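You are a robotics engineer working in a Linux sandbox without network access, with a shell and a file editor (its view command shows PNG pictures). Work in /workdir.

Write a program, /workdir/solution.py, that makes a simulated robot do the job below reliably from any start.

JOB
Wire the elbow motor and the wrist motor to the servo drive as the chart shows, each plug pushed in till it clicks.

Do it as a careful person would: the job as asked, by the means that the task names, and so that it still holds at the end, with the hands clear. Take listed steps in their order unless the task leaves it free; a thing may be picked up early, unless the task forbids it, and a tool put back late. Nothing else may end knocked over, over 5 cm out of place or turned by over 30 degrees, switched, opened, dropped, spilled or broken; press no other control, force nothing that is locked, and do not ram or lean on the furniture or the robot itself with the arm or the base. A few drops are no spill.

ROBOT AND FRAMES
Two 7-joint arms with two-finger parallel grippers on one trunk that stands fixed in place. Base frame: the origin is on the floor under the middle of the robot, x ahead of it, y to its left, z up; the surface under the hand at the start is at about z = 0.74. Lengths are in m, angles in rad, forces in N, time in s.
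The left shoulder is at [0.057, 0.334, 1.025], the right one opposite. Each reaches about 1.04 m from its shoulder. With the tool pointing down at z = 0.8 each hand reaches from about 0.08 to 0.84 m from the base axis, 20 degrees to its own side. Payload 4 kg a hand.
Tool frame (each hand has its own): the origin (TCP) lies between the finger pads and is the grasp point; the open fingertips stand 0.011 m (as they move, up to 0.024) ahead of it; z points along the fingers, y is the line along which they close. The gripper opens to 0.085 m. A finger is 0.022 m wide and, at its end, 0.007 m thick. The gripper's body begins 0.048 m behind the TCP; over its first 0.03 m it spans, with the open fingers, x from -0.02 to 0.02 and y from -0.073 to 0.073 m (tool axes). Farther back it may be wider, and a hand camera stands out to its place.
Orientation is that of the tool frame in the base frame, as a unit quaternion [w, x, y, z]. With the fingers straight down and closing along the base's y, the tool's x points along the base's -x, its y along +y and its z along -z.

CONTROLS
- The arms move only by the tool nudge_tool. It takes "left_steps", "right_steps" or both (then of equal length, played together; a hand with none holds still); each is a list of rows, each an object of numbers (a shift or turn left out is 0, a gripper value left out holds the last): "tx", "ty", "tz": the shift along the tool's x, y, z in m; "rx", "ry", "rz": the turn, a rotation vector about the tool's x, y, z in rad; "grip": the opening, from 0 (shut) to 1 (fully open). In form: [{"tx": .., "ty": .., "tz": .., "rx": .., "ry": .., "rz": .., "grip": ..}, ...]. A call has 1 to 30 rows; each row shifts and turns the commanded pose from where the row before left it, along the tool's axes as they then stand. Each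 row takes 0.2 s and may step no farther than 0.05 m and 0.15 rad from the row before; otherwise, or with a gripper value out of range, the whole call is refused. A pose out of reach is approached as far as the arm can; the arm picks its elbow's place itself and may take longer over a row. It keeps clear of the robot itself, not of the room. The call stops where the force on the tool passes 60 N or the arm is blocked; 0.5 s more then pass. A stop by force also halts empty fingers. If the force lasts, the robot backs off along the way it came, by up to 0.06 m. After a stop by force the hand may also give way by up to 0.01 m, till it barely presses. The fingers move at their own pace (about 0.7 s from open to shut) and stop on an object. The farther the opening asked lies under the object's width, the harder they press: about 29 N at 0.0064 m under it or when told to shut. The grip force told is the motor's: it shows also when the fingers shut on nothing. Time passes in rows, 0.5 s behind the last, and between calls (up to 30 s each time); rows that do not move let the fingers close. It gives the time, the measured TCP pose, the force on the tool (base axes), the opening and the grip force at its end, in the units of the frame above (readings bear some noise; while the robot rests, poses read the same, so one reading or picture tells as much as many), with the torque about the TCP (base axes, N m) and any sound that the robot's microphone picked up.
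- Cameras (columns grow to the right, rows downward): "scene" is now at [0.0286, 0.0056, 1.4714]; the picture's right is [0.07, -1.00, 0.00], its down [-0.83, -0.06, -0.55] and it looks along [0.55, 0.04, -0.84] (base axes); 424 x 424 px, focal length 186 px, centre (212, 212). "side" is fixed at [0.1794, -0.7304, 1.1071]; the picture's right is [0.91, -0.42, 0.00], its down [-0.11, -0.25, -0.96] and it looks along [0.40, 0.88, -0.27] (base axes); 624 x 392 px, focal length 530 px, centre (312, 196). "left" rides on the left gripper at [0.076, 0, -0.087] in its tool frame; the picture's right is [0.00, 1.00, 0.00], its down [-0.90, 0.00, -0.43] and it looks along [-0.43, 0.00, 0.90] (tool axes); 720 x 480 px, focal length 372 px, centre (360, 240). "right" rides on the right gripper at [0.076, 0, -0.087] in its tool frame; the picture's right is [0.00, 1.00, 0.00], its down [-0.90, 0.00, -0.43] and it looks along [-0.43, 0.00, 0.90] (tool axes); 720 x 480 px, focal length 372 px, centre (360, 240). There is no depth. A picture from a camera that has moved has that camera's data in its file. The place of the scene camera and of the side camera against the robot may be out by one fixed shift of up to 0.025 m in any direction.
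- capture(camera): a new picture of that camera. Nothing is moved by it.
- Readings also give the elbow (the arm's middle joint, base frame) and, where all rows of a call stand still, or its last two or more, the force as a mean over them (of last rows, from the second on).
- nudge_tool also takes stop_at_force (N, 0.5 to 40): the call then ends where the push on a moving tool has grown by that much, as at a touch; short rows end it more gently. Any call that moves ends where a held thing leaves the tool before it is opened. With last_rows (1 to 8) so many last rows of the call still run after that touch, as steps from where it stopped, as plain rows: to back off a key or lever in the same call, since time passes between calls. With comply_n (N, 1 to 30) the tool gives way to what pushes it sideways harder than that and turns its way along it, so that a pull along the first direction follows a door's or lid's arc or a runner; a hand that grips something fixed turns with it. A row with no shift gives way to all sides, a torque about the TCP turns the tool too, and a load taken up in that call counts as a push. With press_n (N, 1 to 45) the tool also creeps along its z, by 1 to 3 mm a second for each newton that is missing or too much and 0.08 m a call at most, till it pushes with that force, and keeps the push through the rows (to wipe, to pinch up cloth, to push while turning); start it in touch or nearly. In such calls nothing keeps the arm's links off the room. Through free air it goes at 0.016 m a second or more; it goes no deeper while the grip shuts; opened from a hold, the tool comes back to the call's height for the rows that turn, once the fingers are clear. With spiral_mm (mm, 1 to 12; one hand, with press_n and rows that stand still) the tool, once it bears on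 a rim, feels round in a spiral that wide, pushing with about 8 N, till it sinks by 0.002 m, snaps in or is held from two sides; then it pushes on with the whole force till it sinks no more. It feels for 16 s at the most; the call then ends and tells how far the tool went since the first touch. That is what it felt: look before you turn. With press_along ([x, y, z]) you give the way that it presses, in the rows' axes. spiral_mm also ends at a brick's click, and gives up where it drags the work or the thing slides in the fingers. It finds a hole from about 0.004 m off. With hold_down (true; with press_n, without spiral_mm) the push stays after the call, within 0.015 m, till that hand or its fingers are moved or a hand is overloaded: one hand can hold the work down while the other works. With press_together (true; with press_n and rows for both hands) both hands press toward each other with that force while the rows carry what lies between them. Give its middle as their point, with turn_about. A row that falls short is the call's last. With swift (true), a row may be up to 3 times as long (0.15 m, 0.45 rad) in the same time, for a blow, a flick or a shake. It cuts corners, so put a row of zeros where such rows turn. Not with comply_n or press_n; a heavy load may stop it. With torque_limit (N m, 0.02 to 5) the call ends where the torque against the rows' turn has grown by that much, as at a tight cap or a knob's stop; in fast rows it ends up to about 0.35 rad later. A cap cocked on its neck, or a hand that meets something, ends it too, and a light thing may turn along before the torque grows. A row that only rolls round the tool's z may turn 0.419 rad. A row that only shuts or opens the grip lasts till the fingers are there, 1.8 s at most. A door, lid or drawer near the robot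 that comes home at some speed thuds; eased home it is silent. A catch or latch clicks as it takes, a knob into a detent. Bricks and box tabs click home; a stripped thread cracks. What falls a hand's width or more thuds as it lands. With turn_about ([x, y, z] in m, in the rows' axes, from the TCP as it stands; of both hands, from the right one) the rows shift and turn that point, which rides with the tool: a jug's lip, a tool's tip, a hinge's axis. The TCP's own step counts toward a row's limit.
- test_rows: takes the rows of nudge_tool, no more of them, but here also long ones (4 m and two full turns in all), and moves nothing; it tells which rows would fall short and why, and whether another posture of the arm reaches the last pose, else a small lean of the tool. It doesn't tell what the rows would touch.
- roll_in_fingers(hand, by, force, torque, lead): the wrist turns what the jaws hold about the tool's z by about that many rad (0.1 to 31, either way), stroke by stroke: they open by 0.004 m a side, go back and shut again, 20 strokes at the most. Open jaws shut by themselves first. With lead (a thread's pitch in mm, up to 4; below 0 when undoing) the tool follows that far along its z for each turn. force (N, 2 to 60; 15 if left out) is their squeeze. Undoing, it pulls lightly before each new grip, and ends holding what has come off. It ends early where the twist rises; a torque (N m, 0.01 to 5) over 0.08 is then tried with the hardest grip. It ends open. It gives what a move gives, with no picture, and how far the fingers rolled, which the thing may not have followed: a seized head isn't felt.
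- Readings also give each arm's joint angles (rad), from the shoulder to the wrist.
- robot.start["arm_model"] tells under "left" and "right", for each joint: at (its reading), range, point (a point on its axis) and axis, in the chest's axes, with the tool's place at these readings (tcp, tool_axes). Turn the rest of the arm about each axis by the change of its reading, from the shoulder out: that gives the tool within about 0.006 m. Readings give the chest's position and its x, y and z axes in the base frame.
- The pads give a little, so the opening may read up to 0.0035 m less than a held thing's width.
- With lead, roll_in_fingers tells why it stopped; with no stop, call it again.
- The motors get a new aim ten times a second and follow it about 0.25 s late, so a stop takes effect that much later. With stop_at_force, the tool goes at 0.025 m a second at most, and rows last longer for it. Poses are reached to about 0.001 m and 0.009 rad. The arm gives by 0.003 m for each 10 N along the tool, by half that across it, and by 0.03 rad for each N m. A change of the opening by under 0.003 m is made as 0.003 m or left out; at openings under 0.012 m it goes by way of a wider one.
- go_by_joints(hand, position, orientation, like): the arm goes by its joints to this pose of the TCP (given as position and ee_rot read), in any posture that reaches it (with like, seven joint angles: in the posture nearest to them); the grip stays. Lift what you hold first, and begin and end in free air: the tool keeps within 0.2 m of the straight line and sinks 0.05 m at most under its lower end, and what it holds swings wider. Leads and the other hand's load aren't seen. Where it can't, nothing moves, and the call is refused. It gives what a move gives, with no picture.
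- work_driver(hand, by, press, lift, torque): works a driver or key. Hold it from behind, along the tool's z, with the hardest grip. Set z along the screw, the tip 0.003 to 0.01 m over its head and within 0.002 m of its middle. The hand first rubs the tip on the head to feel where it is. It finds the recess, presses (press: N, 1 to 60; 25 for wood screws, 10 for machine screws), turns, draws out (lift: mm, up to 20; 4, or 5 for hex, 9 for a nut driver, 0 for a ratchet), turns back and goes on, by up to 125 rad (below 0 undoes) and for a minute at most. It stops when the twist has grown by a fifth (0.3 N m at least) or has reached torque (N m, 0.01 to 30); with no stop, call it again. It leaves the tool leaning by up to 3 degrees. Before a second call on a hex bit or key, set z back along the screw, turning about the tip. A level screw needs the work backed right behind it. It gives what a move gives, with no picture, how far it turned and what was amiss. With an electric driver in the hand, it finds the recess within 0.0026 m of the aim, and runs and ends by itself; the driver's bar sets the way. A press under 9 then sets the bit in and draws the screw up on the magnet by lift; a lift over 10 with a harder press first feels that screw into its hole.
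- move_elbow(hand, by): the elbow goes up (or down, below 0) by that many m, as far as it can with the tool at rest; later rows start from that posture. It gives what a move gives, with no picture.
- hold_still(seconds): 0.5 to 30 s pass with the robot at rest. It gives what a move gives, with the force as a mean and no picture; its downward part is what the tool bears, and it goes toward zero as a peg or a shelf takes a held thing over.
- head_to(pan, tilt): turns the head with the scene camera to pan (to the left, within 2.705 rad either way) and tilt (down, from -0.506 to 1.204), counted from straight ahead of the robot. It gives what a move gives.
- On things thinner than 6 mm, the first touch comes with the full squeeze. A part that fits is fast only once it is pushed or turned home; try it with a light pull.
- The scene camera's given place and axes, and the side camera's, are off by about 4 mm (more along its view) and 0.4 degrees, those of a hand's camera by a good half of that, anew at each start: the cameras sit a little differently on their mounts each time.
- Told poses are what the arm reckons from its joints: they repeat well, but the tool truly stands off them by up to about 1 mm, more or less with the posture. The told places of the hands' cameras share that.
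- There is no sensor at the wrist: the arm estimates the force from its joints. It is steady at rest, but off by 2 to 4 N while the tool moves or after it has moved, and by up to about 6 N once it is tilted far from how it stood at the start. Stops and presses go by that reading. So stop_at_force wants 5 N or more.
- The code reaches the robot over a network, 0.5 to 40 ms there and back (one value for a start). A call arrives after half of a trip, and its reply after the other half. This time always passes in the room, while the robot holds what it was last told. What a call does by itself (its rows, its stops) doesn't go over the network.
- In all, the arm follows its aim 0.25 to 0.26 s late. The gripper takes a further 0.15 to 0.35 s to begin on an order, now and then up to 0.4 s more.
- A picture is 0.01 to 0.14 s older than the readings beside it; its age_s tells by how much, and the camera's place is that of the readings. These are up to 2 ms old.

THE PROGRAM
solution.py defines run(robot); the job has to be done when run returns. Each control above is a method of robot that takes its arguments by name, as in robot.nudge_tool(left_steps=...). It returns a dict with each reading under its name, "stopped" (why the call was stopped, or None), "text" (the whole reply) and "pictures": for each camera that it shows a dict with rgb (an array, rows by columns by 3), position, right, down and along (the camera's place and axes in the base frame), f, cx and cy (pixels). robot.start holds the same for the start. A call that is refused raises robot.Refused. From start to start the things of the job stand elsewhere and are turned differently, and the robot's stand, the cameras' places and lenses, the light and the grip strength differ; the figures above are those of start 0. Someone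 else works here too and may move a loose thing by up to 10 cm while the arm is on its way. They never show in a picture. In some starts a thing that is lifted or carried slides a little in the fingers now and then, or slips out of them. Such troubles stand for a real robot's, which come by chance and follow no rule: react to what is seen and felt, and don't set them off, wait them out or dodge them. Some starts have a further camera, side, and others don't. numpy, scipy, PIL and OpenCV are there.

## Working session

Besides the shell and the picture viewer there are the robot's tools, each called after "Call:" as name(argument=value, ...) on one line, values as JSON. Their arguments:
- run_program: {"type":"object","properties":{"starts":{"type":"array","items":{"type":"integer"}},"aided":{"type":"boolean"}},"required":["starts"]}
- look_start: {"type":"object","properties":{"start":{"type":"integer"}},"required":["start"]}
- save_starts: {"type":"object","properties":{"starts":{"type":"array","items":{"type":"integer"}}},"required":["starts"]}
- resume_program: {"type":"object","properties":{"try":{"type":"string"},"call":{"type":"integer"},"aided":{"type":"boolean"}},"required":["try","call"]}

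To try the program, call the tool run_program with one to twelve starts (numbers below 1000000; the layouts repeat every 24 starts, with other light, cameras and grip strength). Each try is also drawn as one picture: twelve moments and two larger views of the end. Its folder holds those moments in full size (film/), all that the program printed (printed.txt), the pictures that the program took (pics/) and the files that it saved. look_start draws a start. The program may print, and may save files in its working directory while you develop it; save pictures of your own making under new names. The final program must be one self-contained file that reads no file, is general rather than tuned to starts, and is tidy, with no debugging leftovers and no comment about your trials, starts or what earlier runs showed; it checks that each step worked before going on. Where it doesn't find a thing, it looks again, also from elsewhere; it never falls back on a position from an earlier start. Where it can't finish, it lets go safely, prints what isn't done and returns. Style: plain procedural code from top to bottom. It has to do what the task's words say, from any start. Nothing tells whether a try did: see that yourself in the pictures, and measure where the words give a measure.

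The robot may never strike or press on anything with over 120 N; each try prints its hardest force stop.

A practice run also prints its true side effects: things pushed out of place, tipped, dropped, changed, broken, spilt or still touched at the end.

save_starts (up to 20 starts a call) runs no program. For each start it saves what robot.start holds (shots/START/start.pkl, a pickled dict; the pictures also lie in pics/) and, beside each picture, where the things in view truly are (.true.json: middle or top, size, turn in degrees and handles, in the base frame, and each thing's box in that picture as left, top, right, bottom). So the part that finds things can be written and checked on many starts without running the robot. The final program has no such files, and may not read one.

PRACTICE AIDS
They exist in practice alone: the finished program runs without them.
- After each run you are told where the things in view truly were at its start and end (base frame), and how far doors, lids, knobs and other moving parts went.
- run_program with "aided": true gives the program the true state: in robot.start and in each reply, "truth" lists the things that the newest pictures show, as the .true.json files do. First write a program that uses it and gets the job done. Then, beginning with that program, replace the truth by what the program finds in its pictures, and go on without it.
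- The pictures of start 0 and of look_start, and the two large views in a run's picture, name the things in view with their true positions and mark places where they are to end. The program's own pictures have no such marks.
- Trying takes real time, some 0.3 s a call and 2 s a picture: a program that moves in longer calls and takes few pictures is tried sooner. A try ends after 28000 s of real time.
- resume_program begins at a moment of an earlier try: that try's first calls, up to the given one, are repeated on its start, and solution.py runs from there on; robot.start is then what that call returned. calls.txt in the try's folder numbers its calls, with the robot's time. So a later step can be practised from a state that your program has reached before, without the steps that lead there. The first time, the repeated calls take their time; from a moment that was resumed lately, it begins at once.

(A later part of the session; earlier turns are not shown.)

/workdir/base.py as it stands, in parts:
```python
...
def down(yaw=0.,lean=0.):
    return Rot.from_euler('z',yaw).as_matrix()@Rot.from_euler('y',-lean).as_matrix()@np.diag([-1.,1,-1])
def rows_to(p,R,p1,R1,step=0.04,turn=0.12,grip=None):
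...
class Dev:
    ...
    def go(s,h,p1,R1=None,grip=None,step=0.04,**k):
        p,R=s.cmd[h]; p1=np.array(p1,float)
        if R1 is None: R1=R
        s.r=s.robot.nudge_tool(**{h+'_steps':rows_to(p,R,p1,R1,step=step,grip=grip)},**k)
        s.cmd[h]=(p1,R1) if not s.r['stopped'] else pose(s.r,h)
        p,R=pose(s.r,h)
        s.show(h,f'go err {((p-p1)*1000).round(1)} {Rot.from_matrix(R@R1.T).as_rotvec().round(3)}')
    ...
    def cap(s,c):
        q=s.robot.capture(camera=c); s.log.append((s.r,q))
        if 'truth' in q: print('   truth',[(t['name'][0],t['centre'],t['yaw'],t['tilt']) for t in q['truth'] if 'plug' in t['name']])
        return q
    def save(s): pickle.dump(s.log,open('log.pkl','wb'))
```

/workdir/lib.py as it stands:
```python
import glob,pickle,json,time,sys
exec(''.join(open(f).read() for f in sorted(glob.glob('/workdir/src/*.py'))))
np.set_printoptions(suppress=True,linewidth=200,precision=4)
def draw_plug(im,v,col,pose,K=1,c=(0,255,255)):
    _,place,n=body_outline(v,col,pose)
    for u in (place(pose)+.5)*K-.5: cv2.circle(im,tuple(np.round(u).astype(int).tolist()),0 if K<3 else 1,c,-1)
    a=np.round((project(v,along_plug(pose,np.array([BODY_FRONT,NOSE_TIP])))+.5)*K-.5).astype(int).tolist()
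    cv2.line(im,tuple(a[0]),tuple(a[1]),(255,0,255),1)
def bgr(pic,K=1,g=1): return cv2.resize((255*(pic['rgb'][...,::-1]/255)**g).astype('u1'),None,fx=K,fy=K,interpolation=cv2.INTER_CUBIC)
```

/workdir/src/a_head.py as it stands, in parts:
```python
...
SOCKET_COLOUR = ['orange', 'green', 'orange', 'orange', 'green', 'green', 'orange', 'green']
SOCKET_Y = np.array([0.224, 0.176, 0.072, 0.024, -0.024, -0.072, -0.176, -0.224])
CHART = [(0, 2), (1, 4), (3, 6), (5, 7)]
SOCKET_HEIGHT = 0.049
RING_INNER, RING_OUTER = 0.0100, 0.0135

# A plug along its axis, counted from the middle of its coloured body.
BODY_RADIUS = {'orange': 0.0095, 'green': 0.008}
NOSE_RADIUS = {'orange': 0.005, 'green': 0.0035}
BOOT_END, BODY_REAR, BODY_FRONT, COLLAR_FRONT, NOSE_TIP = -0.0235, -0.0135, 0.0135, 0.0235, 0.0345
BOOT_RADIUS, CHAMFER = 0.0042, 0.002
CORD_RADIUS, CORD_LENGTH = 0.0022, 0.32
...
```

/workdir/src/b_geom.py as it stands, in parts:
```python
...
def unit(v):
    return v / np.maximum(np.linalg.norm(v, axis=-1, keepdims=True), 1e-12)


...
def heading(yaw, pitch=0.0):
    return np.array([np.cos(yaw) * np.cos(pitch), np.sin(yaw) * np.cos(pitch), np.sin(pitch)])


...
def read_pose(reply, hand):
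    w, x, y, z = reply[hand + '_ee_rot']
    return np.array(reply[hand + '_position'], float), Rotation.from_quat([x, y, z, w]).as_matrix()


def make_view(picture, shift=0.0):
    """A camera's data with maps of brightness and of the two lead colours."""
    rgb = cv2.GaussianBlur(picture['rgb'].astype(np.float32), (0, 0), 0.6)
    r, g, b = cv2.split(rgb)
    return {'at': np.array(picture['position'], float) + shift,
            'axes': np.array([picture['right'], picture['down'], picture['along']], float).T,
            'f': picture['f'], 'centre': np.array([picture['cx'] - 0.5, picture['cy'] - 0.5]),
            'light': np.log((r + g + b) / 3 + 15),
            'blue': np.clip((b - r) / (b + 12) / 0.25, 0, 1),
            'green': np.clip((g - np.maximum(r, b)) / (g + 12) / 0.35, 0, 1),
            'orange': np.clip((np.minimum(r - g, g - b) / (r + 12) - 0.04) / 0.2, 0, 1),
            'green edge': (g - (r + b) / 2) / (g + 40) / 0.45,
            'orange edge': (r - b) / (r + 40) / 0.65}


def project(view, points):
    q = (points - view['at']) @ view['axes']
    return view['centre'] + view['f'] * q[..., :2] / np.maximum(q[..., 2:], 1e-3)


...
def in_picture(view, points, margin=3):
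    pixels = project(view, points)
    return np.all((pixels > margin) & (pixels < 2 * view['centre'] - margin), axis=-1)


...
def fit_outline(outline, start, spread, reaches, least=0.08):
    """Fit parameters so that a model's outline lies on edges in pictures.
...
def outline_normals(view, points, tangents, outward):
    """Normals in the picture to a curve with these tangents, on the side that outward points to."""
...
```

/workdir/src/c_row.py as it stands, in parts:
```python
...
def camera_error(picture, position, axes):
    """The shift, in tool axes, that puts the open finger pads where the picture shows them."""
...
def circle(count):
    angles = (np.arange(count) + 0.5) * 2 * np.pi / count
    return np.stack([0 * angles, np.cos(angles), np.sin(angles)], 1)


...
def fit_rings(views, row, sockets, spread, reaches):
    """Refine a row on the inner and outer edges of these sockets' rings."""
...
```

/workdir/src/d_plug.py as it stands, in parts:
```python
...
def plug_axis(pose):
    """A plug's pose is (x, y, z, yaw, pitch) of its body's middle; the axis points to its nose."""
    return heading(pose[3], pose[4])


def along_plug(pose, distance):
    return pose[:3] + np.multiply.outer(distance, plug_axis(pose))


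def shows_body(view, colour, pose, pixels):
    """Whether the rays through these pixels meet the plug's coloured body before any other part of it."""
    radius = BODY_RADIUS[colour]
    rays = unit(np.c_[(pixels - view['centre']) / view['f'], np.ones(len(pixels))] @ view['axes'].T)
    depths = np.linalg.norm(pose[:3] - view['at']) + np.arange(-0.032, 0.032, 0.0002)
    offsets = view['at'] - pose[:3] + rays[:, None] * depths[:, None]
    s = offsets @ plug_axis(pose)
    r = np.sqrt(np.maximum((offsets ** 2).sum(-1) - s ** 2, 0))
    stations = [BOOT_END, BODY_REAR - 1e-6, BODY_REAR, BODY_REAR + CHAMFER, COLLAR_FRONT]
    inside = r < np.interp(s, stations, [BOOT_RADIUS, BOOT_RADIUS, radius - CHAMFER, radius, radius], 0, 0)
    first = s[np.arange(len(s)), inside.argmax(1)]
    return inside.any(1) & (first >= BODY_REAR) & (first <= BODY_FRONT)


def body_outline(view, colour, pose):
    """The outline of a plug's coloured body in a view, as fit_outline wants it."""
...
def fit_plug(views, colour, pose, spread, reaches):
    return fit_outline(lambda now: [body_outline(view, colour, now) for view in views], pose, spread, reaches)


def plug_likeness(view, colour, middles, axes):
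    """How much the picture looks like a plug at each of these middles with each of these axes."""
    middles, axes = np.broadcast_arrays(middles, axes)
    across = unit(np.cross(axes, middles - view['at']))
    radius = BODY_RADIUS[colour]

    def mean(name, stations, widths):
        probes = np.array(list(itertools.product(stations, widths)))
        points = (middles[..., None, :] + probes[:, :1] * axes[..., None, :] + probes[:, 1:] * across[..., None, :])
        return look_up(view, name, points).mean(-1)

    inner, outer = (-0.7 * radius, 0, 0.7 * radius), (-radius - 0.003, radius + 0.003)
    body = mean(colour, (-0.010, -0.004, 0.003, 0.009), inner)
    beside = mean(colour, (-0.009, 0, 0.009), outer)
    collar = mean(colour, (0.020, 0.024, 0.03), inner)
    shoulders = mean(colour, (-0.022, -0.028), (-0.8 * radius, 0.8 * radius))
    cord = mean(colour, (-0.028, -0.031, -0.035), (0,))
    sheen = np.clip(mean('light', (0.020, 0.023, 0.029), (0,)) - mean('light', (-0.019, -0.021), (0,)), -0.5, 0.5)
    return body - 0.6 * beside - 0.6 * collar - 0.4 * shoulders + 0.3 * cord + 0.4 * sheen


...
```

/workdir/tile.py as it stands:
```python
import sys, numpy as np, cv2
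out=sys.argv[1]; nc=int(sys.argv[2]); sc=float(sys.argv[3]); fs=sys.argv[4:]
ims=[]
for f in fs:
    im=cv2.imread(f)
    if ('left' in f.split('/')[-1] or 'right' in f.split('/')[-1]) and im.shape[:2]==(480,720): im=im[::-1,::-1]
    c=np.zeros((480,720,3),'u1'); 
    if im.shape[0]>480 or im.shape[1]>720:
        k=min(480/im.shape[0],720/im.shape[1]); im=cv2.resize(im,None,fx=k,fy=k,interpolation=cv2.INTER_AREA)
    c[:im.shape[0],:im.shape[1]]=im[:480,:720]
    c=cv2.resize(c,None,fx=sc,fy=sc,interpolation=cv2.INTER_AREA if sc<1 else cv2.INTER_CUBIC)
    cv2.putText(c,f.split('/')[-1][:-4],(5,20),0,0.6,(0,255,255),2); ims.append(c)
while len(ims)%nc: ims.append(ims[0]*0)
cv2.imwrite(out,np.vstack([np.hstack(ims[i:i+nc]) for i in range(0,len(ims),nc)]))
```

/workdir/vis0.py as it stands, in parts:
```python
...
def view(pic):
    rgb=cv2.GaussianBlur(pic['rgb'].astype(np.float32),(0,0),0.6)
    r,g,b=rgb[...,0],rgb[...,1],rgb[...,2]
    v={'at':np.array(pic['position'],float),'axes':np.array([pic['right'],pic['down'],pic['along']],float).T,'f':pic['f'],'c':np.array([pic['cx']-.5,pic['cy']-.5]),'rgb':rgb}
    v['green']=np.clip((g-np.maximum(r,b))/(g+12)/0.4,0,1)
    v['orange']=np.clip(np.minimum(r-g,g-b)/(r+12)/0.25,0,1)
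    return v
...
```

```bash
cd /workdir; cat > t6.py <<'E'
from lib import *
import lib
d=pickle.load(open('shots/0/start.pkl','rb'))
p,R=read_pose(d,'right'); e,sh=camera_error(d['pictures']['right'],p,R); print(e,sh)
L=pickle.load(open('runs/003_start0/log.pkl','rb'))
P=[list(q['pictures'].values())[0] for q in L][:4]
Rc=np.array([d['pictures']['right'][k] for k in ('right','down','along')]).T; ec=Rc.T@R@e
V=[]
for q in P:
    v=make_view(q); v['at']=v['at']+v['axes']@ec; V.append(v)
for k,vs in [(2,[0]),(3,[0,1]),(4,[0,1]),(5,[0,1,2]),(6,[0,1,2,3]),(7,[0,2,3])]:
  for vv in [[i] for i in vs]+[vs]:
    radial=circle(48); outward=np.vstack([radial,-radial])
    def pts(p): return p[:3]+np.vstack([radial*p[3],radial*p[4]])
    def outline(now):
        return [(V[i][SOCKET_COLOUR[k]+' edge'],lambda p,v=V[i]:project(v,pts(p)),outline_normals(V[i],pts(now),np.cross(outward,[1,0,0]),outward)) for i in vv]
    y=0.03+SOCKET_Y[k]-(0.006 if k>5 else 0)
    r,sh=fit_outline(outline,[0.625,y,0.79,.0135,.01],[.01,.01,.01,.002 if len(vv)>1 else 1e-5,.002],(8,6,4,3,2,2))
    print(k,vv,r,round(sh,2))
E
python3 t6.py
```

```text
[ 0.0043 -0.0038 -0.0055] 0.925
2 [0] [0.6246 0.104  0.7903 0.0135 0.0079] 0.98
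2 [0] [0.6246 0.104  0.7903 0.0135 0.0079] 0.98
3 [0] [0.624  0.0537 0.7912 0.0135 0.008 ] 0.97
3 [1] [0.6287 0.0575 0.787  0.0135 0.009 ] 1.0
3 [0, 1] [0.6253 0.0545 0.7894 0.0132 0.0087] 0.83
4 [0] [0.6246 0.0046 0.7899 0.0135 0.0081] 0.99
4 [1] [0.629  0.0061 0.7867 0.0135 0.0091] 0.99
4 [0, 1] [0.6251 0.0043 0.7895 0.0131 0.0088] 0.84
5 [0] [ 0.6237 -0.0454  0.7913  0.0135  0.008 ] 0.99
5 [1] [ 0.6287 -0.0457  0.7868  0.0135  0.0091] 0.97
5 [2] [ 0.6293 -0.0413  0.7865  0.0135  0.0091] 0.99
5 [0, 1, 2] [ 0.6247 -0.0459  0.7896  0.0131  0.0088] 0.86
6 [0] [ 0.6237 -0.1496  0.7909  0.0135  0.0079] 0.97
6 [1] [ 0.6278 -0.1536  0.7873  0.0135  0.009 ] 0.99
6 [2] [ 0.6276 -0.1505  0.7874  0.0135  0.009 ] 1.0
6 [3] [ 0.6286 -0.1501  0.7873  0.0135  0.0092] 1.0
6 [0, 1, 2, 3] [ 0.6243 -0.1508  0.7896  0.0131  0.0087] 0.9
7 [0] [ 0.6266 -0.2032  0.7855  0.0135  0.0084] 0.94
7 [2] [ 0.6285 -0.2021  0.7866  0.0135  0.0092] 1.0
7 [3] [ 0.6293 -0.202   0.7869  0.0135  0.0093] 0.92
7 [0, 2, 3] [ 0.6251 -0.2009  0.7891  0.0131  0.0089] 0.86
```

```bash
cd /workdir; python3 - <<'E'
s=open('src/a_head.py').read()
s=s.replace("[0.224, 0.176, 0.072, 0.024, -0.024, -0.072, -0.176, -0.224]","[0.230, 0.180, 0.075, 0.025, -0.025, -0.075, -0.180, -0.230]").replace("SOCKET_HEIGHT = 0.049","SOCKET_HEIGHT = 0.050").replace("0.0100, 0.0135","0.0092, 0.0128")
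open('src/a_head.py','w').write(s)
s=open('src/b_geom.py').read()
s=s.replace("""(g - (r + b) / 2) / (g + 40) / 0.45,""","""(g - (r + b) / 2) / (0.45 * cv2.GaussianBlur(g + 30, (0, 0), 8)),""").replace("(r - b) / (r + 40) / 0.65}","(r - b) / (0.65 * cv2.GaussianBlur(r + 30, (0, 0), 8))}")
open('src/b_geom.py','w').write(s)
E
sed -i 's/-(0.006 if k>5 else 0)//; s/\[\[i\] for i in vs\]+\[vs\]/[vs]/' t6.py; python3 t6.py
cat > t7.py <<'E'
from lib import *
d=pickle.load(open('shots/0/start.pkl','rb'))
p,R=read_pose(d,'right'); e,sh=camera_error(d['pictures']['right'],p,R)
ims=[]
for run,idx in [('004',[1,2,4,6,7]),('005',[0,3,7]),('006',[0,1,2,11,12])]:
  L=pickle.load(open(f'runs/{run}_start0/log.pkl','rb'))
  for i in idx:
    r,q=L[i]; pic=list(q['pictures'].values())[0]; p,R=read_pose(r,'right'); v=make_view(pic,R@e)
    yaw=np.arctan2(-R[1,0],-R[0,0])
    pose,sh=fit_plug([v],'green',[*(p+R@[0,0,0.017]),yaw,0],[.004,.004,.004,.02,.1],(8,5,3,2,2))
    T=[t for t in q['truth'] if 'plug' in t['name']]; c=along_plug(pose,0.0055); t=min(T,key=lambda t:np.linalg.norm(c-t['centre']))
    row,s2=fit_rings([v],np.array([0.625,0.0295,0.7895,0]),[7 if p[1]<-.1 else 5],[.001,.002,.001,1e-5],(5,3,2,2))
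    print(run,i,((pose[:3]-p)@R*1e3).round(1),np.degrees([pose[3]-yaw,pose[4]]).round(1),round(sh,2),'err',((c-t['centre'])*1e3).round(1),t['tilt'],'nose',along_plug(pose,NOSE_TIP),'row',row[:3],round(s2,2))
    im=bgr(pic,3,.7); draw_plug(im,v,'green',pose,3); ims.append(im[::-1,::-1][150:700,930:1160])
ims.append(ims[0]*0)
cv2.imwrite('v/a.png',np.vstack([np.hstack(ims[:7]),np.hstack(ims[7:])]))
E
python3 t7.py
```

```text
[ 0.0043 -0.0038 -0.0055] 0.925
2 [0] [0.63   0.1122 0.7799 0.0135 0.0093] 0.99
3 [0, 1] [0.625  0.0542 0.7896 0.0126 0.0092] 0.93
4 [0, 1] [0.6248 0.0041 0.7897 0.0126 0.0093] 0.94
5 [0, 1, 2] [ 0.6247 -0.0459  0.7896  0.0126  0.0093] 0.94
6 [0, 1, 2, 3] [ 0.6243 -0.1507  0.7897  0.0126  0.0093] 0.96
7 [0, 2, 3] [ 0.6246 -0.2007  0.7894  0.0126  0.0093] 0.94
004 1 [-0.9 -0.2 20.6] [-0.6 -4.6] 0.69 err [ 0.5 -0.8 -3.4] 90 nose [ 0.5664 -0.2352  0.7423] row [0.625  0.0295 0.7895] 0.0
004 2 [-2.6  0.4 22.7] [-0.3 -3. ] 0.67 err [ 1.8  0.2 -5.1] 90 nose [ 0.5677 -0.2341  0.7824] row [0.625  0.0295 0.7895] 0.0
004 4 [-2.8  0.4 23.2] [-0.3 -1.9] 0.78 err [ 3.  -0.2 -5.3] 90 nose [ 0.617  -0.1951  0.7817] row [0.6252 0.029  0.7894] 0.56
004 6 [-2.8  0.4 23.3] [-0.3 -1.9] 0.74 err [ 3.  -0.7 -5.9] 90 nose [ 0.625  -0.1946  0.7821] row [0.625  0.029  0.7894] 0.39
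004 7 [-2.8  0.5 23.3] [-0.1 -2.7] 0.78 err [ 2.7 -0.5 -5.2] 89 nose [ 0.6276 -0.1944  0.7815] row [0.6251 0.0292 0.7893] 0.34
005 0 [-2.8  0.4 22.7] [ 0.1 -2.3] 0.77 err [ 2.9  0.1 -5.3] 90 nose [ 0.6238 -0.1949  0.7835] row [0.6251 0.0292 0.7893] 0.41
005 3 [-2.8  0.5 22.2] [-0.  -2.6] 0.78 err [ 2.9 -0.6 -5.9] 90 nose [ 0.6238 -0.1986  0.7838] row [0.6251 0.0294 0.7892] 0.53
005 7 [-2.1  0.6 22.1] [-0.7 -2. ] 0.73 err [ 2.5  0.1 -5.9] 91 nose [ 0.6274 -0.1981  0.7841] row [0.6251 0.0294 0.7894] 0.44
006 0 [-2.2  0.4 22.4] [-0.4 -3.3] 0.69 err [ 1.9 -0.8 -5.7] 90 nose [ 0.6229 -0.2     0.7826] row [0.6249 0.0295 0.789 ] 0.56
006 1 [-2.2  0.4 22.4] [-0.2 -3.7] 0.69 err [ 2.1 -0.6 -5.6] 89 nose [ 0.6331 -0.2007  0.7835] row [0.625  0.0293 0.7893] 0.33
006 2 [-2.2  0.6 22.1] [-0.5 -4.3] 0.63 err [ 2.1 -0.4 -5.5] 89 nose [ 0.6351 -0.2006  0.7834] row [0.6249 0.0295 0.7894] 0.33
006 11 [-2.8  0.6 21.8] [ 0.7 -5.4] 0.64 err [ 2.3 -0.2 -4.9] 87 nose [ 0.6202 -0.0477  0.7823] row [0.6252 0.0292 0.7893] 0.59
006 12 [-1.9  0.9 22. ] [ 0.5 -4.6] 0.64 err [ 2.6  0.6 -5.6] 88 nose [ 0.6275 -0.0471  0.7821] row [0.6251 0.0295 0.7894] 0.38
```

View /workdir/v/a.png

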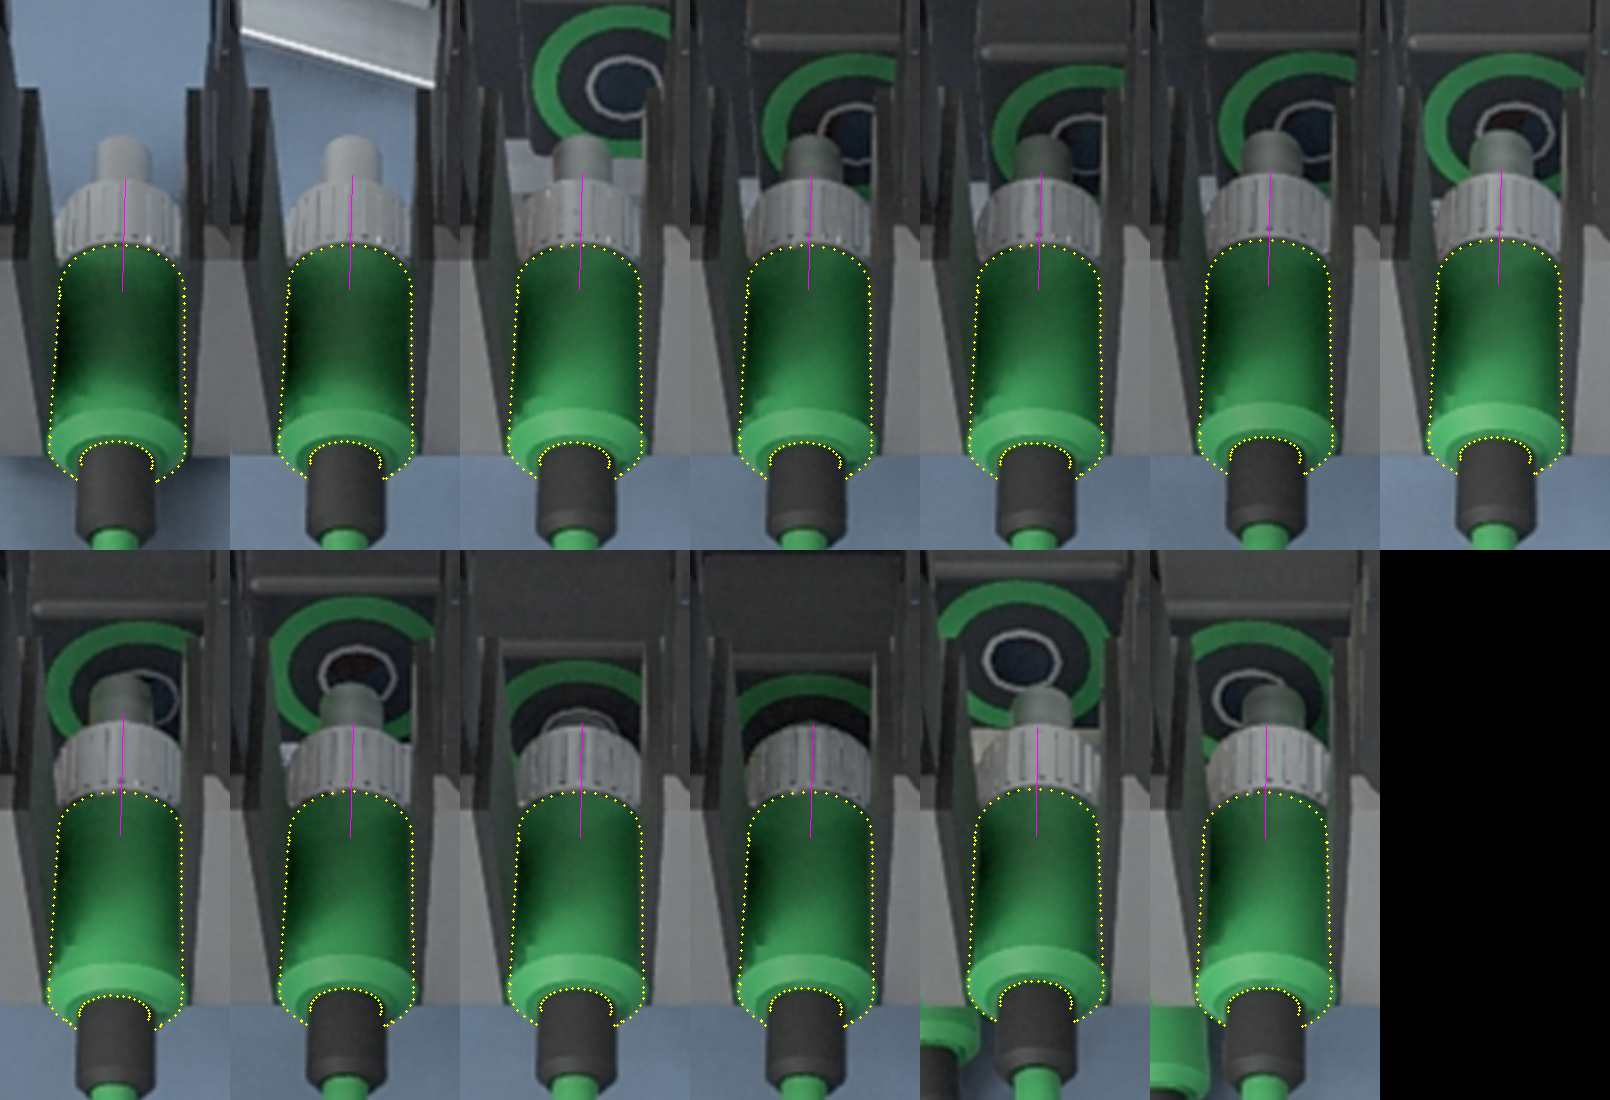

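```bash
cd /workdir; python3 - <<'E'
s=open('src/d_plug.py').read()
a=s.index("def shows_body"); b=s.index("def plug_likeness")
s=s[:a]+'''def plug_profile(colour):
    """The corners (distance along the axis, radius) of a plug's side view, from the boot to the nose."""
    body, collar, nose = BODY_RADIUS[colour], COLLAR_RADIUS[colour], NOSE_RADIUS[colour]
    return np.array([(BOOT_END, BOOT_RADIUS - 0.001), (BOOT_END + 0.002, BOOT_RADIUS), (BODY_REAR - 1e-6, BOOT_RADIUS),
                     (BODY_REAR, body - CHAMFER[1]), (BODY_REAR + CHAMFER[0], body), (BODY_FRONT, body),
                     (BODY_FRONT + 0.0005, collar), (COLLAR_FRONT - 0.0005, collar), (COLLAR_FRONT, nose),
                     (NOSE_TIP - 0.001, nose), (NOSE_TIP, nose - 0.001)])


def part_shown(view, colour, pose, pixels):
    """What the rays through these pixels meet first: 0 nothing, 1 the boot, 2 the body, 3 metal."""
    rays = unit(np.c_[(pixels - view['centre']) / view['f'], np.ones(len(pixels))] @ view['axes'].T)
    eye, axis = view['at'] - pose[:3], plug_axis(pose)
    depths = np.linalg.norm(eye) + np.arange(-0.035, 0.035, 0.0002)
    s = eye @ axis + np.outer(rays @ axis, depths)
    squared = eye @ eye + np.outer(2 * rays @ eye, depths) + depths ** 2 - s ** 2
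    inside = squared < np.interp(s, *plug_profile(colour).T, 0, 0) ** 2
    first = s[np.arange(len(s)), inside.argmax(1)]
    return np.where(inside.any(1), 1 + (first >= BODY_REAR) + (first > BODY_FRONT), 0)


def plug_points(view, colour, pose):
    """Points on a plug's rims and on its flanks as the camera sees them, with their tangents."""
    left = heading(pose[3] + np.pi / 2)
    axes = np.array([plug_axis(pose), left, np.cross(plug_axis(pose), left)])
    profile, rim = plug_profile(colour), circle(36)
    rims = (rim * profile[:, 1, None, None] + profile[:, 0, None, None] * [1, 0, 0]).reshape(-1, 3)
    flank = np.vstack([np.linspace(profile[k], profile[k + 1], count + 2)[1:-1]
                       for k, count in ((1, 8), (4, 20), (6, 8), (8, 6))])
    eye = (axes @ (view['at'] - pose[:3]))[1:]
    flanks = []
    for side in (1, -1):
        angles = np.arctan2(eye[1], eye[0]) + side * np.arccos(np.minimum(flank[:, 1] / np.hypot(*eye), 1))
        flanks.append(np.c_[flank[:, 0], flank[:, 1] * np.cos(angles), flank[:, 1] * np.sin(angles)])
    tangents = np.vstack([np.tile(rim[:, [0, 2, 1]] * [0, 1, -1], (len(profile), 1)),
                          np.tile([1, 0, 0], (2 * len(flank), 1))])
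    return pose[:3] + np.vstack([rims] + flanks) @ axes, tangents @ axes


def plug_outline(view, colour, pose, whole):
    """The outline of a plug's coloured body, or of the whole plug, as fit_outline wants it."""
    points, tangents = plug_points(view, colour, pose)
    pixels = project(view, points)
    along = unit(project(view, points + 1e-4 * tangents) - pixels)
    normals = np.stack([along[:, 1], -along[:, 0]], 1)
    gap = 0.00012 * view['f'] / np.linalg.norm(pose[:3] - view['at'])
    behind, ahead = (part_shown(view, colour, pose, pixels + k * gap * normals) for k in (-1, 1))
    seen = (behind != ahead) & in_picture(view, points)
    body = (behind == 2) | (ahead == 2)
    groups = [(colour + ' edge', seen & body, behind == 2),
              ('light', seen & ~body, (behind == 3) | (ahead == 1))]
    return [(view[name], lambda p, keep=keep: project(view, plug_points(view, colour, p)[0][keep]),
             (normals * np.where(falls, 1, -1)[:, None])[keep]) for name, keep, falls in groups[:1 + whole]]


def fit_plug(views, colour, pose, spread, reaches, whole=False):
    return fit_outline(lambda now: [part for view in views for part in plug_outline(view, colour, now, whole)],
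                       pose, spread, reaches)


'''+s[b:]
open('src/d_plug.py','w').write(s)
s=open('src/a_head.py').read()
s=s.replace("BODY_RADIUS = {'orange': 0.0095, 'green': 0.008}","BODY_RADIUS = {'orange': 0.0092, 'green': 0.0077}\nCOLLAR_RADIUS = {'orange': 0.0095, 'green': 0.008}").replace("0.0042, 0.002","0.0042, (0.002, 0.002)").replace("0.0092, 0.0128","0.0093, 0.0126")
open('src/a_head.py','w').write(s)
s=open('lib.py').read()
s=s.replace("""    _,place,n=body_outline(v,col,pose)
    for u in (place(pose)+.5)*K-.5:""","""    for u in (np.vstack([o[1](pose) for o in plug_outline(v,col,pose,K>1)])+.5)*K-.5:""")
open('lib.py','w').write(s)
E
cat > t8.py <<'E'
from lib import *
import lib
d=pickle.load(open('shots/0/start.pkl','rb'))
p,R=read_pose(d,'right'); e,sh=camera_error(d['pictures']['right'],p,R)
L=pickle.load(open('runs/003_start0/log.pkl','rb'))
P=[list(q['pictures'].values())[0] for q in L]
Rc=np.array([d['pictures']['right'][k] for k in ('right','down','along')]).T; ec=Rc.T@R@e
V=[]
for q in P:
    v=make_view(q); v['at']=v['at']+v['axes']@ec; V.append(v)
prof0=lib.plug_profile
ims=[]
for col,c,yaw,vs in [('green',(0.539,-0.245,.748),22,[5]),('orange',(0.566,-0.122,.7495),30,[6]),('green',(0.605,-0.028,.748),6,[1]),('orange',(0.566,-0.122,.7495),30,[3]),('orange',(0.566,-0.122,.7495),30,[0,1,2,3,6]),('green',(0.539,-0.245,.748),22,[5,6]),('green',(0.605,-0.028,.748),6,[0,1,2])]:
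    lib.plug_profile=prof0
    q=np.array([*c,np.radians(yaw),0]); q[:3]=along_plug(q,-0.0055); views=[V[i] for i in vs]
    q,sh=fit_plug(views,col,q,[.003,.003,1e-5,.05,1e-5],(8,5,3,2))
    def prof(x):
        be,br,c0,c1,L,rb,rc,cf,rn,nt=x
        return np.array([(be,br-.001),(be+.002,br),(-L-1e-6,br),(-L,rb-c1),(-L+c0,rb),(L,rb),(L+.0005,rc),(cf-.0005,rc),(cf,rn),(nt-.001,rn),(nt,rn-.001)])
    def setp(x): lib.plug_profile=lambda c:prof(x); lib.BODY_REAR=-x[4]; lib.BODY_FRONT=x[4]
    def outline(now):
        setp(now[5:]); out=[]
        for v in views:
            for im,pl,n in plug_outline(v,col,now[:5],True):
                out.append((im,lambda p,pl=pl:(setp(p[5:]),pl(p[:5]))[1],n))
        return out
    x0=np.r_[q,-.0235,.0042,.002,.002,.0135,BODY_RADIUS[col],COLLAR_RADIUS[col],.0235,NOSE_RADIUS[col],.0345]
    x,sh=fit_outline(outline,x0,[.003,.003,1e-5,.05,1e-5]+[.001]*10,(4,3,2,2,2))
    print(col,vs,x[:4],(x[5:]*1e3).round(2),round(sh,2))
    setp(x[5:]); v=views[0]; im=bgr(P[vs[0]],4,.7); draw_plug(im,v,col,x[:5],4); u=(project(v,along_plug(x,0.003))*4).astype(int)
    im=np.pad(im,((400,400),(400,400),(0,0))); ims.append(im[u[1]+100:u[1]+700,u[0]+200:u[0]+600][::-1,::-1])
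cv2.imwrite('v/a.png',np.hstack(ims[:4]))
E
python3 t8.py
```

```text
green [5] [ 0.5323 -0.248   0.748   0.3865] [-22.45   4.41   2.09   1.83  12.25   8.06   8.44  22.94   3.2   35.89] 0.89
orange [6] [ 0.5603 -0.1255  0.7495  0.517 ] [-22.44   4.41   2.21   2.19  12.43   9.56   9.89  23.03   4.68  36.19] 0.83
green [1] [ 0.5981 -0.0295  0.748   0.1002] [-22.93   4.43   2.37   1.9   12.37   8.05   8.33  23.32   4.08  35.7 ] 0.9
orange [3] [ 0.5601 -0.1255  0.7495  0.5186] [-23.5    4.55   2.3    2.28  12.42   9.57   9.88  22.85   5.93  35.29] 0.78
orange [0, 1, 2, 3, 6] [ 0.5602 -0.1255  0.7495  0.519 ] [-22.03   4.46   2.09   2.21  12.45   9.55   9.85  22.6    4.69  35.19] 0.72
green [5, 6] [ 0.5326 -0.2478  0.748   0.3868] [-22.76   4.42   2.12   1.9   12.6    8.08   8.48  22.58   3.39  34.99] 0.7
green [0, 1, 2] [ 0.5982 -0.0295  0.748   0.1007] [-22.16   4.47   2.28   1.93  12.43   8.06   8.32  23.37   3.94  35.72] 0.86
```

View /workdir/v/a.png

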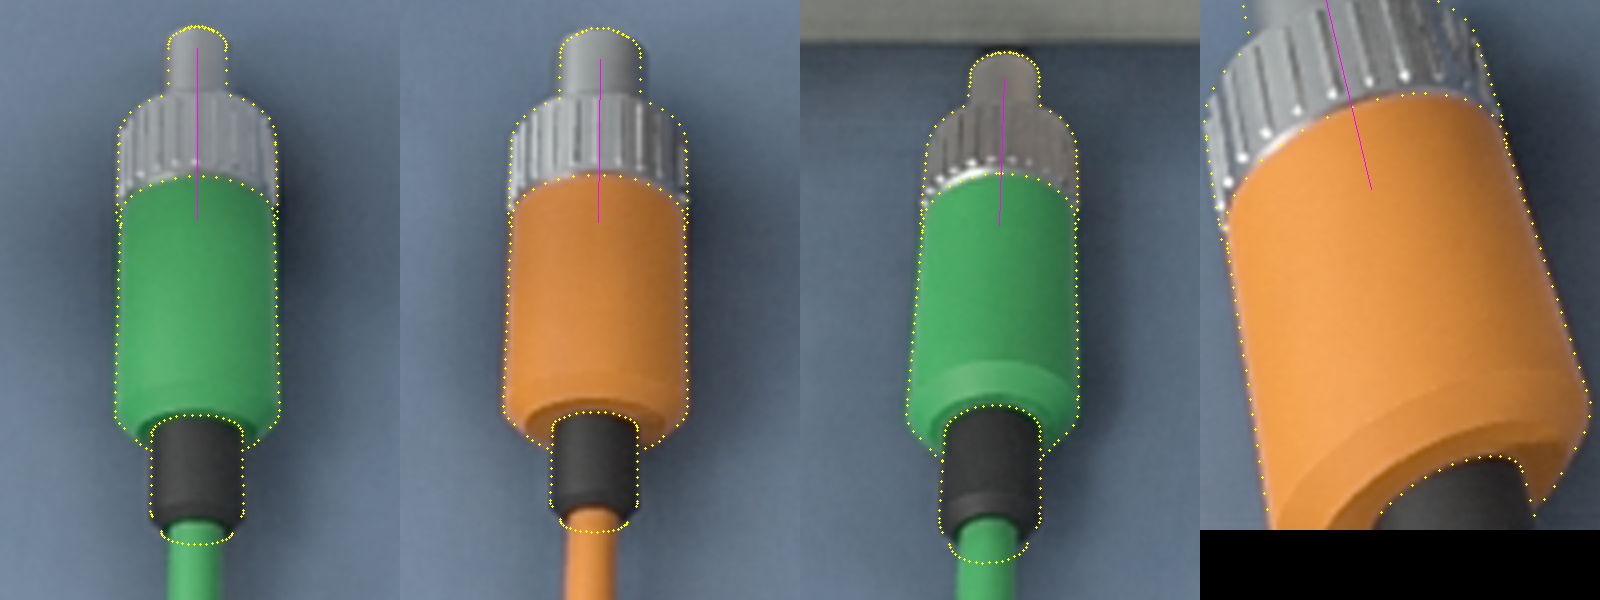

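```bash
cd /workdir; python3 - <<'E'
s=open('src/a_head.py').read()
s=s.replace("BODY_RADIUS = {'orange': 0.0092, 'green': 0.0077}\nCOLLAR_RADIUS = {'orange': 0.0095, 'green': 0.008}","BODY_RADIUS = {'orange': 0.0095, 'green': 0.008}\nCOLLAR_RADIUS = {'orange': 0.00985, 'green': 0.00835}").replace("BOOT_RADIUS, CHAMFER = 0.0042, (0.002, 0.002)\nCORD_RADIUS, CORD_LENGTH = 0.0022, 0.32","BOOT_RADIUS, CHAMFER, CORD_RADIUS, CORD_LENGTH = 0.0045, 0.0021, 0.00225, 0.32").replace("-0.0235, -0.0135, 0.0135, 0.0235, 0.0345","-0.0225, -0.0125, 0.0125, 0.023, 0.0355")
open('src/a_head.py','w').write(s)
s=open('src/d_plug.py').read()
s=s.replace("""    return np.array([(BOOT_END, BOOT_RADIUS - 0.001), (BOOT_END + 0.002, BOOT_RADIUS), (BODY_REAR - 1e-6, BOOT_RADIUS),
                     (BODY_REAR, body - CHAMFER[1]), (BODY_REAR + CHAMFER[0], body), (BODY_FRONT, body),""","""    return np.array([(BOOT_END, BOOT_RADIUS - 0.001), (BOOT_END + 0.002, BOOT_RADIUS), (BODY_REAR - 1e-6, BOOT_RADIUS),
                     (BODY_REAR, body - CHAMFER), (BODY_REAR + CHAMFER, body), (BODY_FRONT, body),""")
s=s.replace("""    seen = (behind != ahead) & in_picture(view, points)
""","""    seen = (behind != ahead) & in_picture(view, points) & ((points - pose[:3]) @ plug_axis(pose) > BOOT_END + 0.0025)
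""")
open('src/d_plug.py','w').write(s)
E
sed -i 's/along_plug(pose,0.0055)/along_plug(pose,0.0065)/; s/(8,5,3,2,2))$/(8,5,3,2)); print("    ",((pose[:3]-p)@R*1e3).round(1),np.degrees(pose[4]).round(1)); pose,sh=fit_plug([v],"green",pose,[.004,.004,.004,.02,.1],(2,2,1.5),True)/' t7.py; python3 t7.py
```

```text
     [ 1.2 -0.2 17.9] -0.1
004 1 [ 1.2 -0.2 17.8] [-0.3 -0. ] 0.55 err [-0.5 -1.2 -0.1] 90 nose [ 0.5654 -0.2354  0.7479] row [0.625  0.0295 0.7895] 0.0
     [ 0.2  0.2 19.1] 0.6
004 2 [ 0.1  0.2 19.2] [-0.1  1.5] 0.58 err [ 0.3 -0.5 -1.1] 90 nose [ 0.5662 -0.2347  0.7886] row [0.625  0.0295 0.7895] 0.0
     [ 0.1  0.2 19.3] 1.7
004 4 [-0.4  0.2 19.9] [0.4 2.4] 0.62 err [ 1.6 -0.3 -1.6] 90 nose [ 0.6155 -0.1948  0.7875] row [0.6252 0.0291 0.7894] 0.58
     [ 0.2  0.2 19.2] 1.9
004 6 [ 0.3  0.2 19.1] [0.4 2.1] 0.62 err [ 1.  -0.8 -1.4] 90 nose [ 0.6229 -0.1944  0.7887] row [0.6249 0.0292 0.7894] 0.39
     [ 0.1  0.4 19.5] 0.8
004 7 [-0.1  0.3 19.7] [0.  1.4] 0.61 err [ 1.  -0.7 -1.1] 89 nose [ 0.626  -0.1946  0.7876] row [0.6249 0.0293 0.7894] 0.34
     [ 0.3  0.3 18.5] 1.3
005 0 [ 0.   0.3 18.8] [0.7 1.9] 0.61 err [ 1.  0. -1.] 90 nose [ 0.622  -0.1946  0.7899] row [0.6249 0.0294 0.7894] 0.41
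     [-0.   0.4 18.5] 1.4
005 3 [-0.2  0.4 18.7] [0.5 1.9] 0.65 err [ 1.3 -0.6 -1.9] 90 nose [ 0.6223 -0.1984  0.79  ] row [0.625  0.0294 0.7893] 0.58
     [ 1.1  0.5 17.9] 1.5
005 7 [ 1.   0.4 17.9] [-0.1  2.3] 0.63 err [ 0.5 -0.  -1.2] 91 nose [ 0.6255 -0.1979  0.7909] row [0.625  0.0295 0.7895] 0.45
     [ 0.6  0.4 18.8] 0.5
006 0 [ 0.   0.3 19.4] [-0.   1.7] 0.62 err [ 0.7 -0.9 -2.2] 90 nose [ 0.6217 -0.1999  0.7886] row [0.6248 0.0294 0.7891] 0.58
     [ 0.6  0.3 18.8] -0.0
006 1 [ 0.5  0.3 18.8] [0.3 0.2] 0.53 err [ 0.5 -0.6 -1.7] 89 nose [ 0.6315 -0.2005  0.7894] row [0.625  0.0293 0.7894] 0.34
     [ 0.4  0.5 18.8] -0.4
006 2 [ 0.3  0.5 18.8] [-0.1 -0.1] 0.53 err [ 0.7 -0.5 -1.7] 89 nose [ 0.6337 -0.2005  0.7893] row [0.6249 0.0295 0.7894] 0.33
     [-0.1  0.5 18.3] -1.3
006 11 [-0.2  0.4 18.3] [ 0.9 -0.8] 0.52 err [ 0.8 -0.3 -1. ] 87 nose [ 0.6188 -0.0477  0.7886] row [0.6251 0.0293 0.7894] 0.62
     [ 0.9  0.7 18.1] -0.9
006 12 [ 1.1  0.4 17.7] [-0.  -0.6] 0.58 err [ 0.7  0.  -0.9] 88 nose [ 0.6257 -0.0479  0.7888] row [0.6252 0.0296 0.7893] 0.41
```

```bash
cd /workdir
cat base.py > solution.py; cat >> solution.py <<'E'
def run(robot):
    d=Dev(robot)
    for h,s in (('left',1),('right',-1)):
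        d.go(h,[0.675-0.135,0.03+s*0.125,1.125],down(0,-0.13),grip=0)
    d.cap('left'); d.cap('right')
    d.go('left',[0.35,0.45,1.05],down())
    h='right'
    def test(p1,R1,mid=None):
        p,R=pose(d.r,h); rv=Rot.from_matrix(R.T@R1).as_rotvec()
        if mid is None: rows=rows_to(p,R,np.array(p1),R1,step=9,turn=9)
        else: rows=rows_to(p,R,np.array(p1),mid,step=9,turn=9)+rows_to(np.array(p1),mid,np.array(p1),R1,step=9,turn=9)
        q=robot.test_rows(right_steps=rows); print(p1,{k:v for k,v in q.items() if k!='pictures'})
    for yaw in (0,1.0,1.3,1.6,2.0,2.6,-2.8): print(yaw); test([0.5,-0.1,0.766],down(yaw),down(yaw/2))
    for y in (0,0.03,0.06,0.1): test([0.65,y,0.807],down())
    test([0.65,0.1,0.807],down(0,0.3))
    d.go(h,[0.5,-0.1,0.9],down(0.8))
    d.go(h,[0.5,-0.1,0.9],down(1.4)); print(d.r['right_joint angles'],d.r['right_elbow'])
    d.go(h,[0.5,-0.1,0.9],down(2.0)); print(d.r['right_joint angles'],d.r['right_elbow'])
    d.go(h,[0.5,-0.1,0.92],down(2.0)); print(d.r['right_joint angles'],d.r['right_elbow'])
    d.save()
E
```

```text
(no output)
```

Call:
run_program(starts=[10])

```text
start 10: the program ran to its end; ended at 12 s after 21 calls; force stops 0; side effects: none; picture: runs/007_start10/film.png
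truly, at the start (base frame, m): orange lead middle [0.621, 0.41, 0.744]; orange plug middle [0.72, 0.483, 0.749], turned -93.0 degrees; orange plug middle [0.713, 0.327, 0.749], turned -93.0 degrees; green lead middle [0.533, 0.084, 0.743]; green plug middle [0.633, 0.156, 0.748], turned -92.0 degrees; green plug middle [0.625, 0.001, 0.748], turned -93.0 degrees; orange lead middle [0.443, 0.029, 0.743]; orange plug middle [0.537, 0.112, 0.749], turned -86.0 degrees; orange plug middle [0.54, -0.037, 0.749], turned -82.0 degrees; green lead middle [0.502, -0.269, 0.743]; green plug middle [0.601, -0.195, 0.748], turned -92.0 degrees; green plug middle [0.595, -0.351, 0.748], turned -92.0 degrees
truly, at the end (base frame, m): orange lead middle [0.621, 0.41, 0.744]; orange plug middle [0.72, 0.483, 0.749], turned -93.0 degrees; orange plug middle [0.713, 0.327, 0.749], turned -93.0 degrees; green lead middle [0.533, 0.084, 0.743]; green plug middle [0.633, 0.156, 0.748], turned -92.0 degrees; green plug middle [0.625, 0.001, 0.748], turned -93.0 degrees; orange lead middle [0.443, 0.029, 0.743]; orange plug middle [0.537, 0.112, 0.749], turned -86.0 degrees; orange plug middle [0.54, -0.037, 0.749], turned -82.0 degrees; green lead middle [0.502, -0.269, 0.743]; green plug middle [0.601, -0.195, 0.748], turned -92.0 degrees; green plug middle [0.595, -0.351, 0.748], turned -92.0 degrees
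row 2: joint 7 at its end (1 is at the shoulder); short by 0.0 m and 0.209 rad; another posture of the arm reaches the last pose)', 'right hand would fall short': 'row 2 (row 2: joint 7 at its end (1 is at the shoulder); short by 0.0 m and 0.209 rad; another posture of the arm reaches the last pose)'}
2.0
[0.5, -0.1, 0.766] {'stopped': None, 'text': 'right hand would fall short: row 2 (row 2: joint 7 at its end (1 is at the shoulder); short by 0.0 m and 0.611 rad; another posture of the arm reaches the last pose)', 'right hand would fall short': 'row 2 (row 2: joint 7 at its end (1 is at the shoulder); short by 0.0 m and 0.611 rad; another posture of the arm reaches the last pose)'}
2.6
[0.5, -0.1, 0.766] {'stopped': None, 'text': 'right hand would fall short: row 2 (row 2: joint 7 at its end (1 is at the shoulder); short by 0.0 m and 1.204 rad; another posture of the arm reaches the last pose)', 'right hand would fall short': 'row 2 (row 2: joint 7 at its end (1 is at the shoulder); short by 0.0 m and 1.204 rad; another posture of the arm reaches the last pose)'}
-2.8
[0.5, -0.1, 0.766] {'stopped': None, 'text': 'every row is in reach', 'every row is in reach': ''}
[0.65, 0, 0.807] {'stopped': None, 'text': 'every row is in reach', 'every row is in reach': ''}
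[0.65, 0.03, 0.807] {'stopped': None, 'text': 'every row is in reach', 'every row is in reach': ''}
[0.65, 0.06, 0.807] {'stopped': None, 'text': 'every row is in reach', 'every row is in reach': ''}
[0.65, 0.1, 0.807] {'stopped': None, 'text': 'every row is in reach', 'every row is in reach': ''}
[0.65, 0.1, 0.807] {'stopped': None, 'text': 'every row is in reach', 'every row is in reach': ''}
go err [-0.1 -0.1  0.3] [ 0.001 -0.002  0.001] 8.8 right [0.4999, -0.1001, 0.9003] F [0.1, -2.1, 1.0] M [0.27, -0.07, -0.05] w 0.0 31.8 None [] {}
go err [ 0.1 -0.4  0.3] [ 0.003 -0.     0.002] 10.7 right [0.5001, -0.1004, 0.9003] F [0.2, -1.5, 0.6] M [0.09, -0.23, 0.18] w 0.0 31.9 None [] {}
[-0.086, 1.482, -2.018, 1.529, 1.492, 2.018, 3.065] [0.476, -0.3799, 1.0679]
go err [-0.9 -0.6  0.8] [-0.004 -0.002 -0.596] 11.4 right [0.4991, -0.1006, 0.9008] F [-0.3, -1.4, 0.1] M [0.23, -0.31, 0.14] w 0.0 32.4 None [] {}
[-0.077, 1.492, -2.035, 1.531, 1.504, 2.04, 3.058] [0.4769, -0.377, 1.063]
go err [-1.7 -1.2 -0.1] [-0.004 -0.002 -0.596] 12.2 right [0.4983, -0.1012, 0.9199] F [-0.9, -0.6, 0.1] M [-0.04, -0.37, 0.06] w 0.0 32.2 None [] {}
[-0.073, 1.454, -2.044, 1.504, 1.475, 2.053, 3.061] [0.4751, -0.375, 1.0791]
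```

```bash
cd /workdir; R=$(ls -d runs/* | tail -1); head -12 $R/printed.txt | cut -c1-600; python3 tile.py v/a.png 2 1 $(ls $R/pics/*.png | grep -v 000_)
```

```text
go err [-0.1  0.2  0.4] [ 0.    -0.002  0.   ] 1.6 left [0.5399, 0.1552, 1.1254] F [-0.2, -0.4, -2.0] M [-0.03, -0.06, -0.03] w 0.0 25.9 None [] {}
go err [-0.4 -0.8 -0.1] [-0.004 -0.002 -0.004] 3.0 right [0.5396, -0.0958, 1.1249] F [0.0, -1.7, 0.2] M [-0.1, -0.18, 0.1] w 0.0 32.4 None [] {}
go err [0.3 0.  0. ] [ 0.     0.    -0.002] 6.7 left [0.3503, 0.45, 1.05] F [0.7, 0.0, -0.4] M [0.16, -0.03, -0.25] w 0.0 26.1 None [] {}
0
[0.5, -0.1, 0.766] {'stopped': None, 'text': 'every row is in reach', 'every row is in reach': ''}
1.0
[0.5, -0.1, 0.766] {'stopped': None, 'text': 'every row is in reach', 'every row is in reach': ''}
1.3
[0.5, -0.1, 0.766] {'stopped': None, 'text': 'every row is in reach', 'every row is in reach': ''}
1.6
[0.5, -0.1, 0.766] {'stopped': None, 'text': 'right hand would fall short: row 2 (row 2: joint 7 at its end (1 is at the shoulder); short by 0.0 m and 0.209 rad; another posture of the arm reaches the last pose)', 'right hand would fall short': 'row 2 (row 2: joint 7 at its end (1 is at the shoulder); short by 0.0 m and 0.209 rad; another posture of the arm reaches the last pose)'}
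2.0
```

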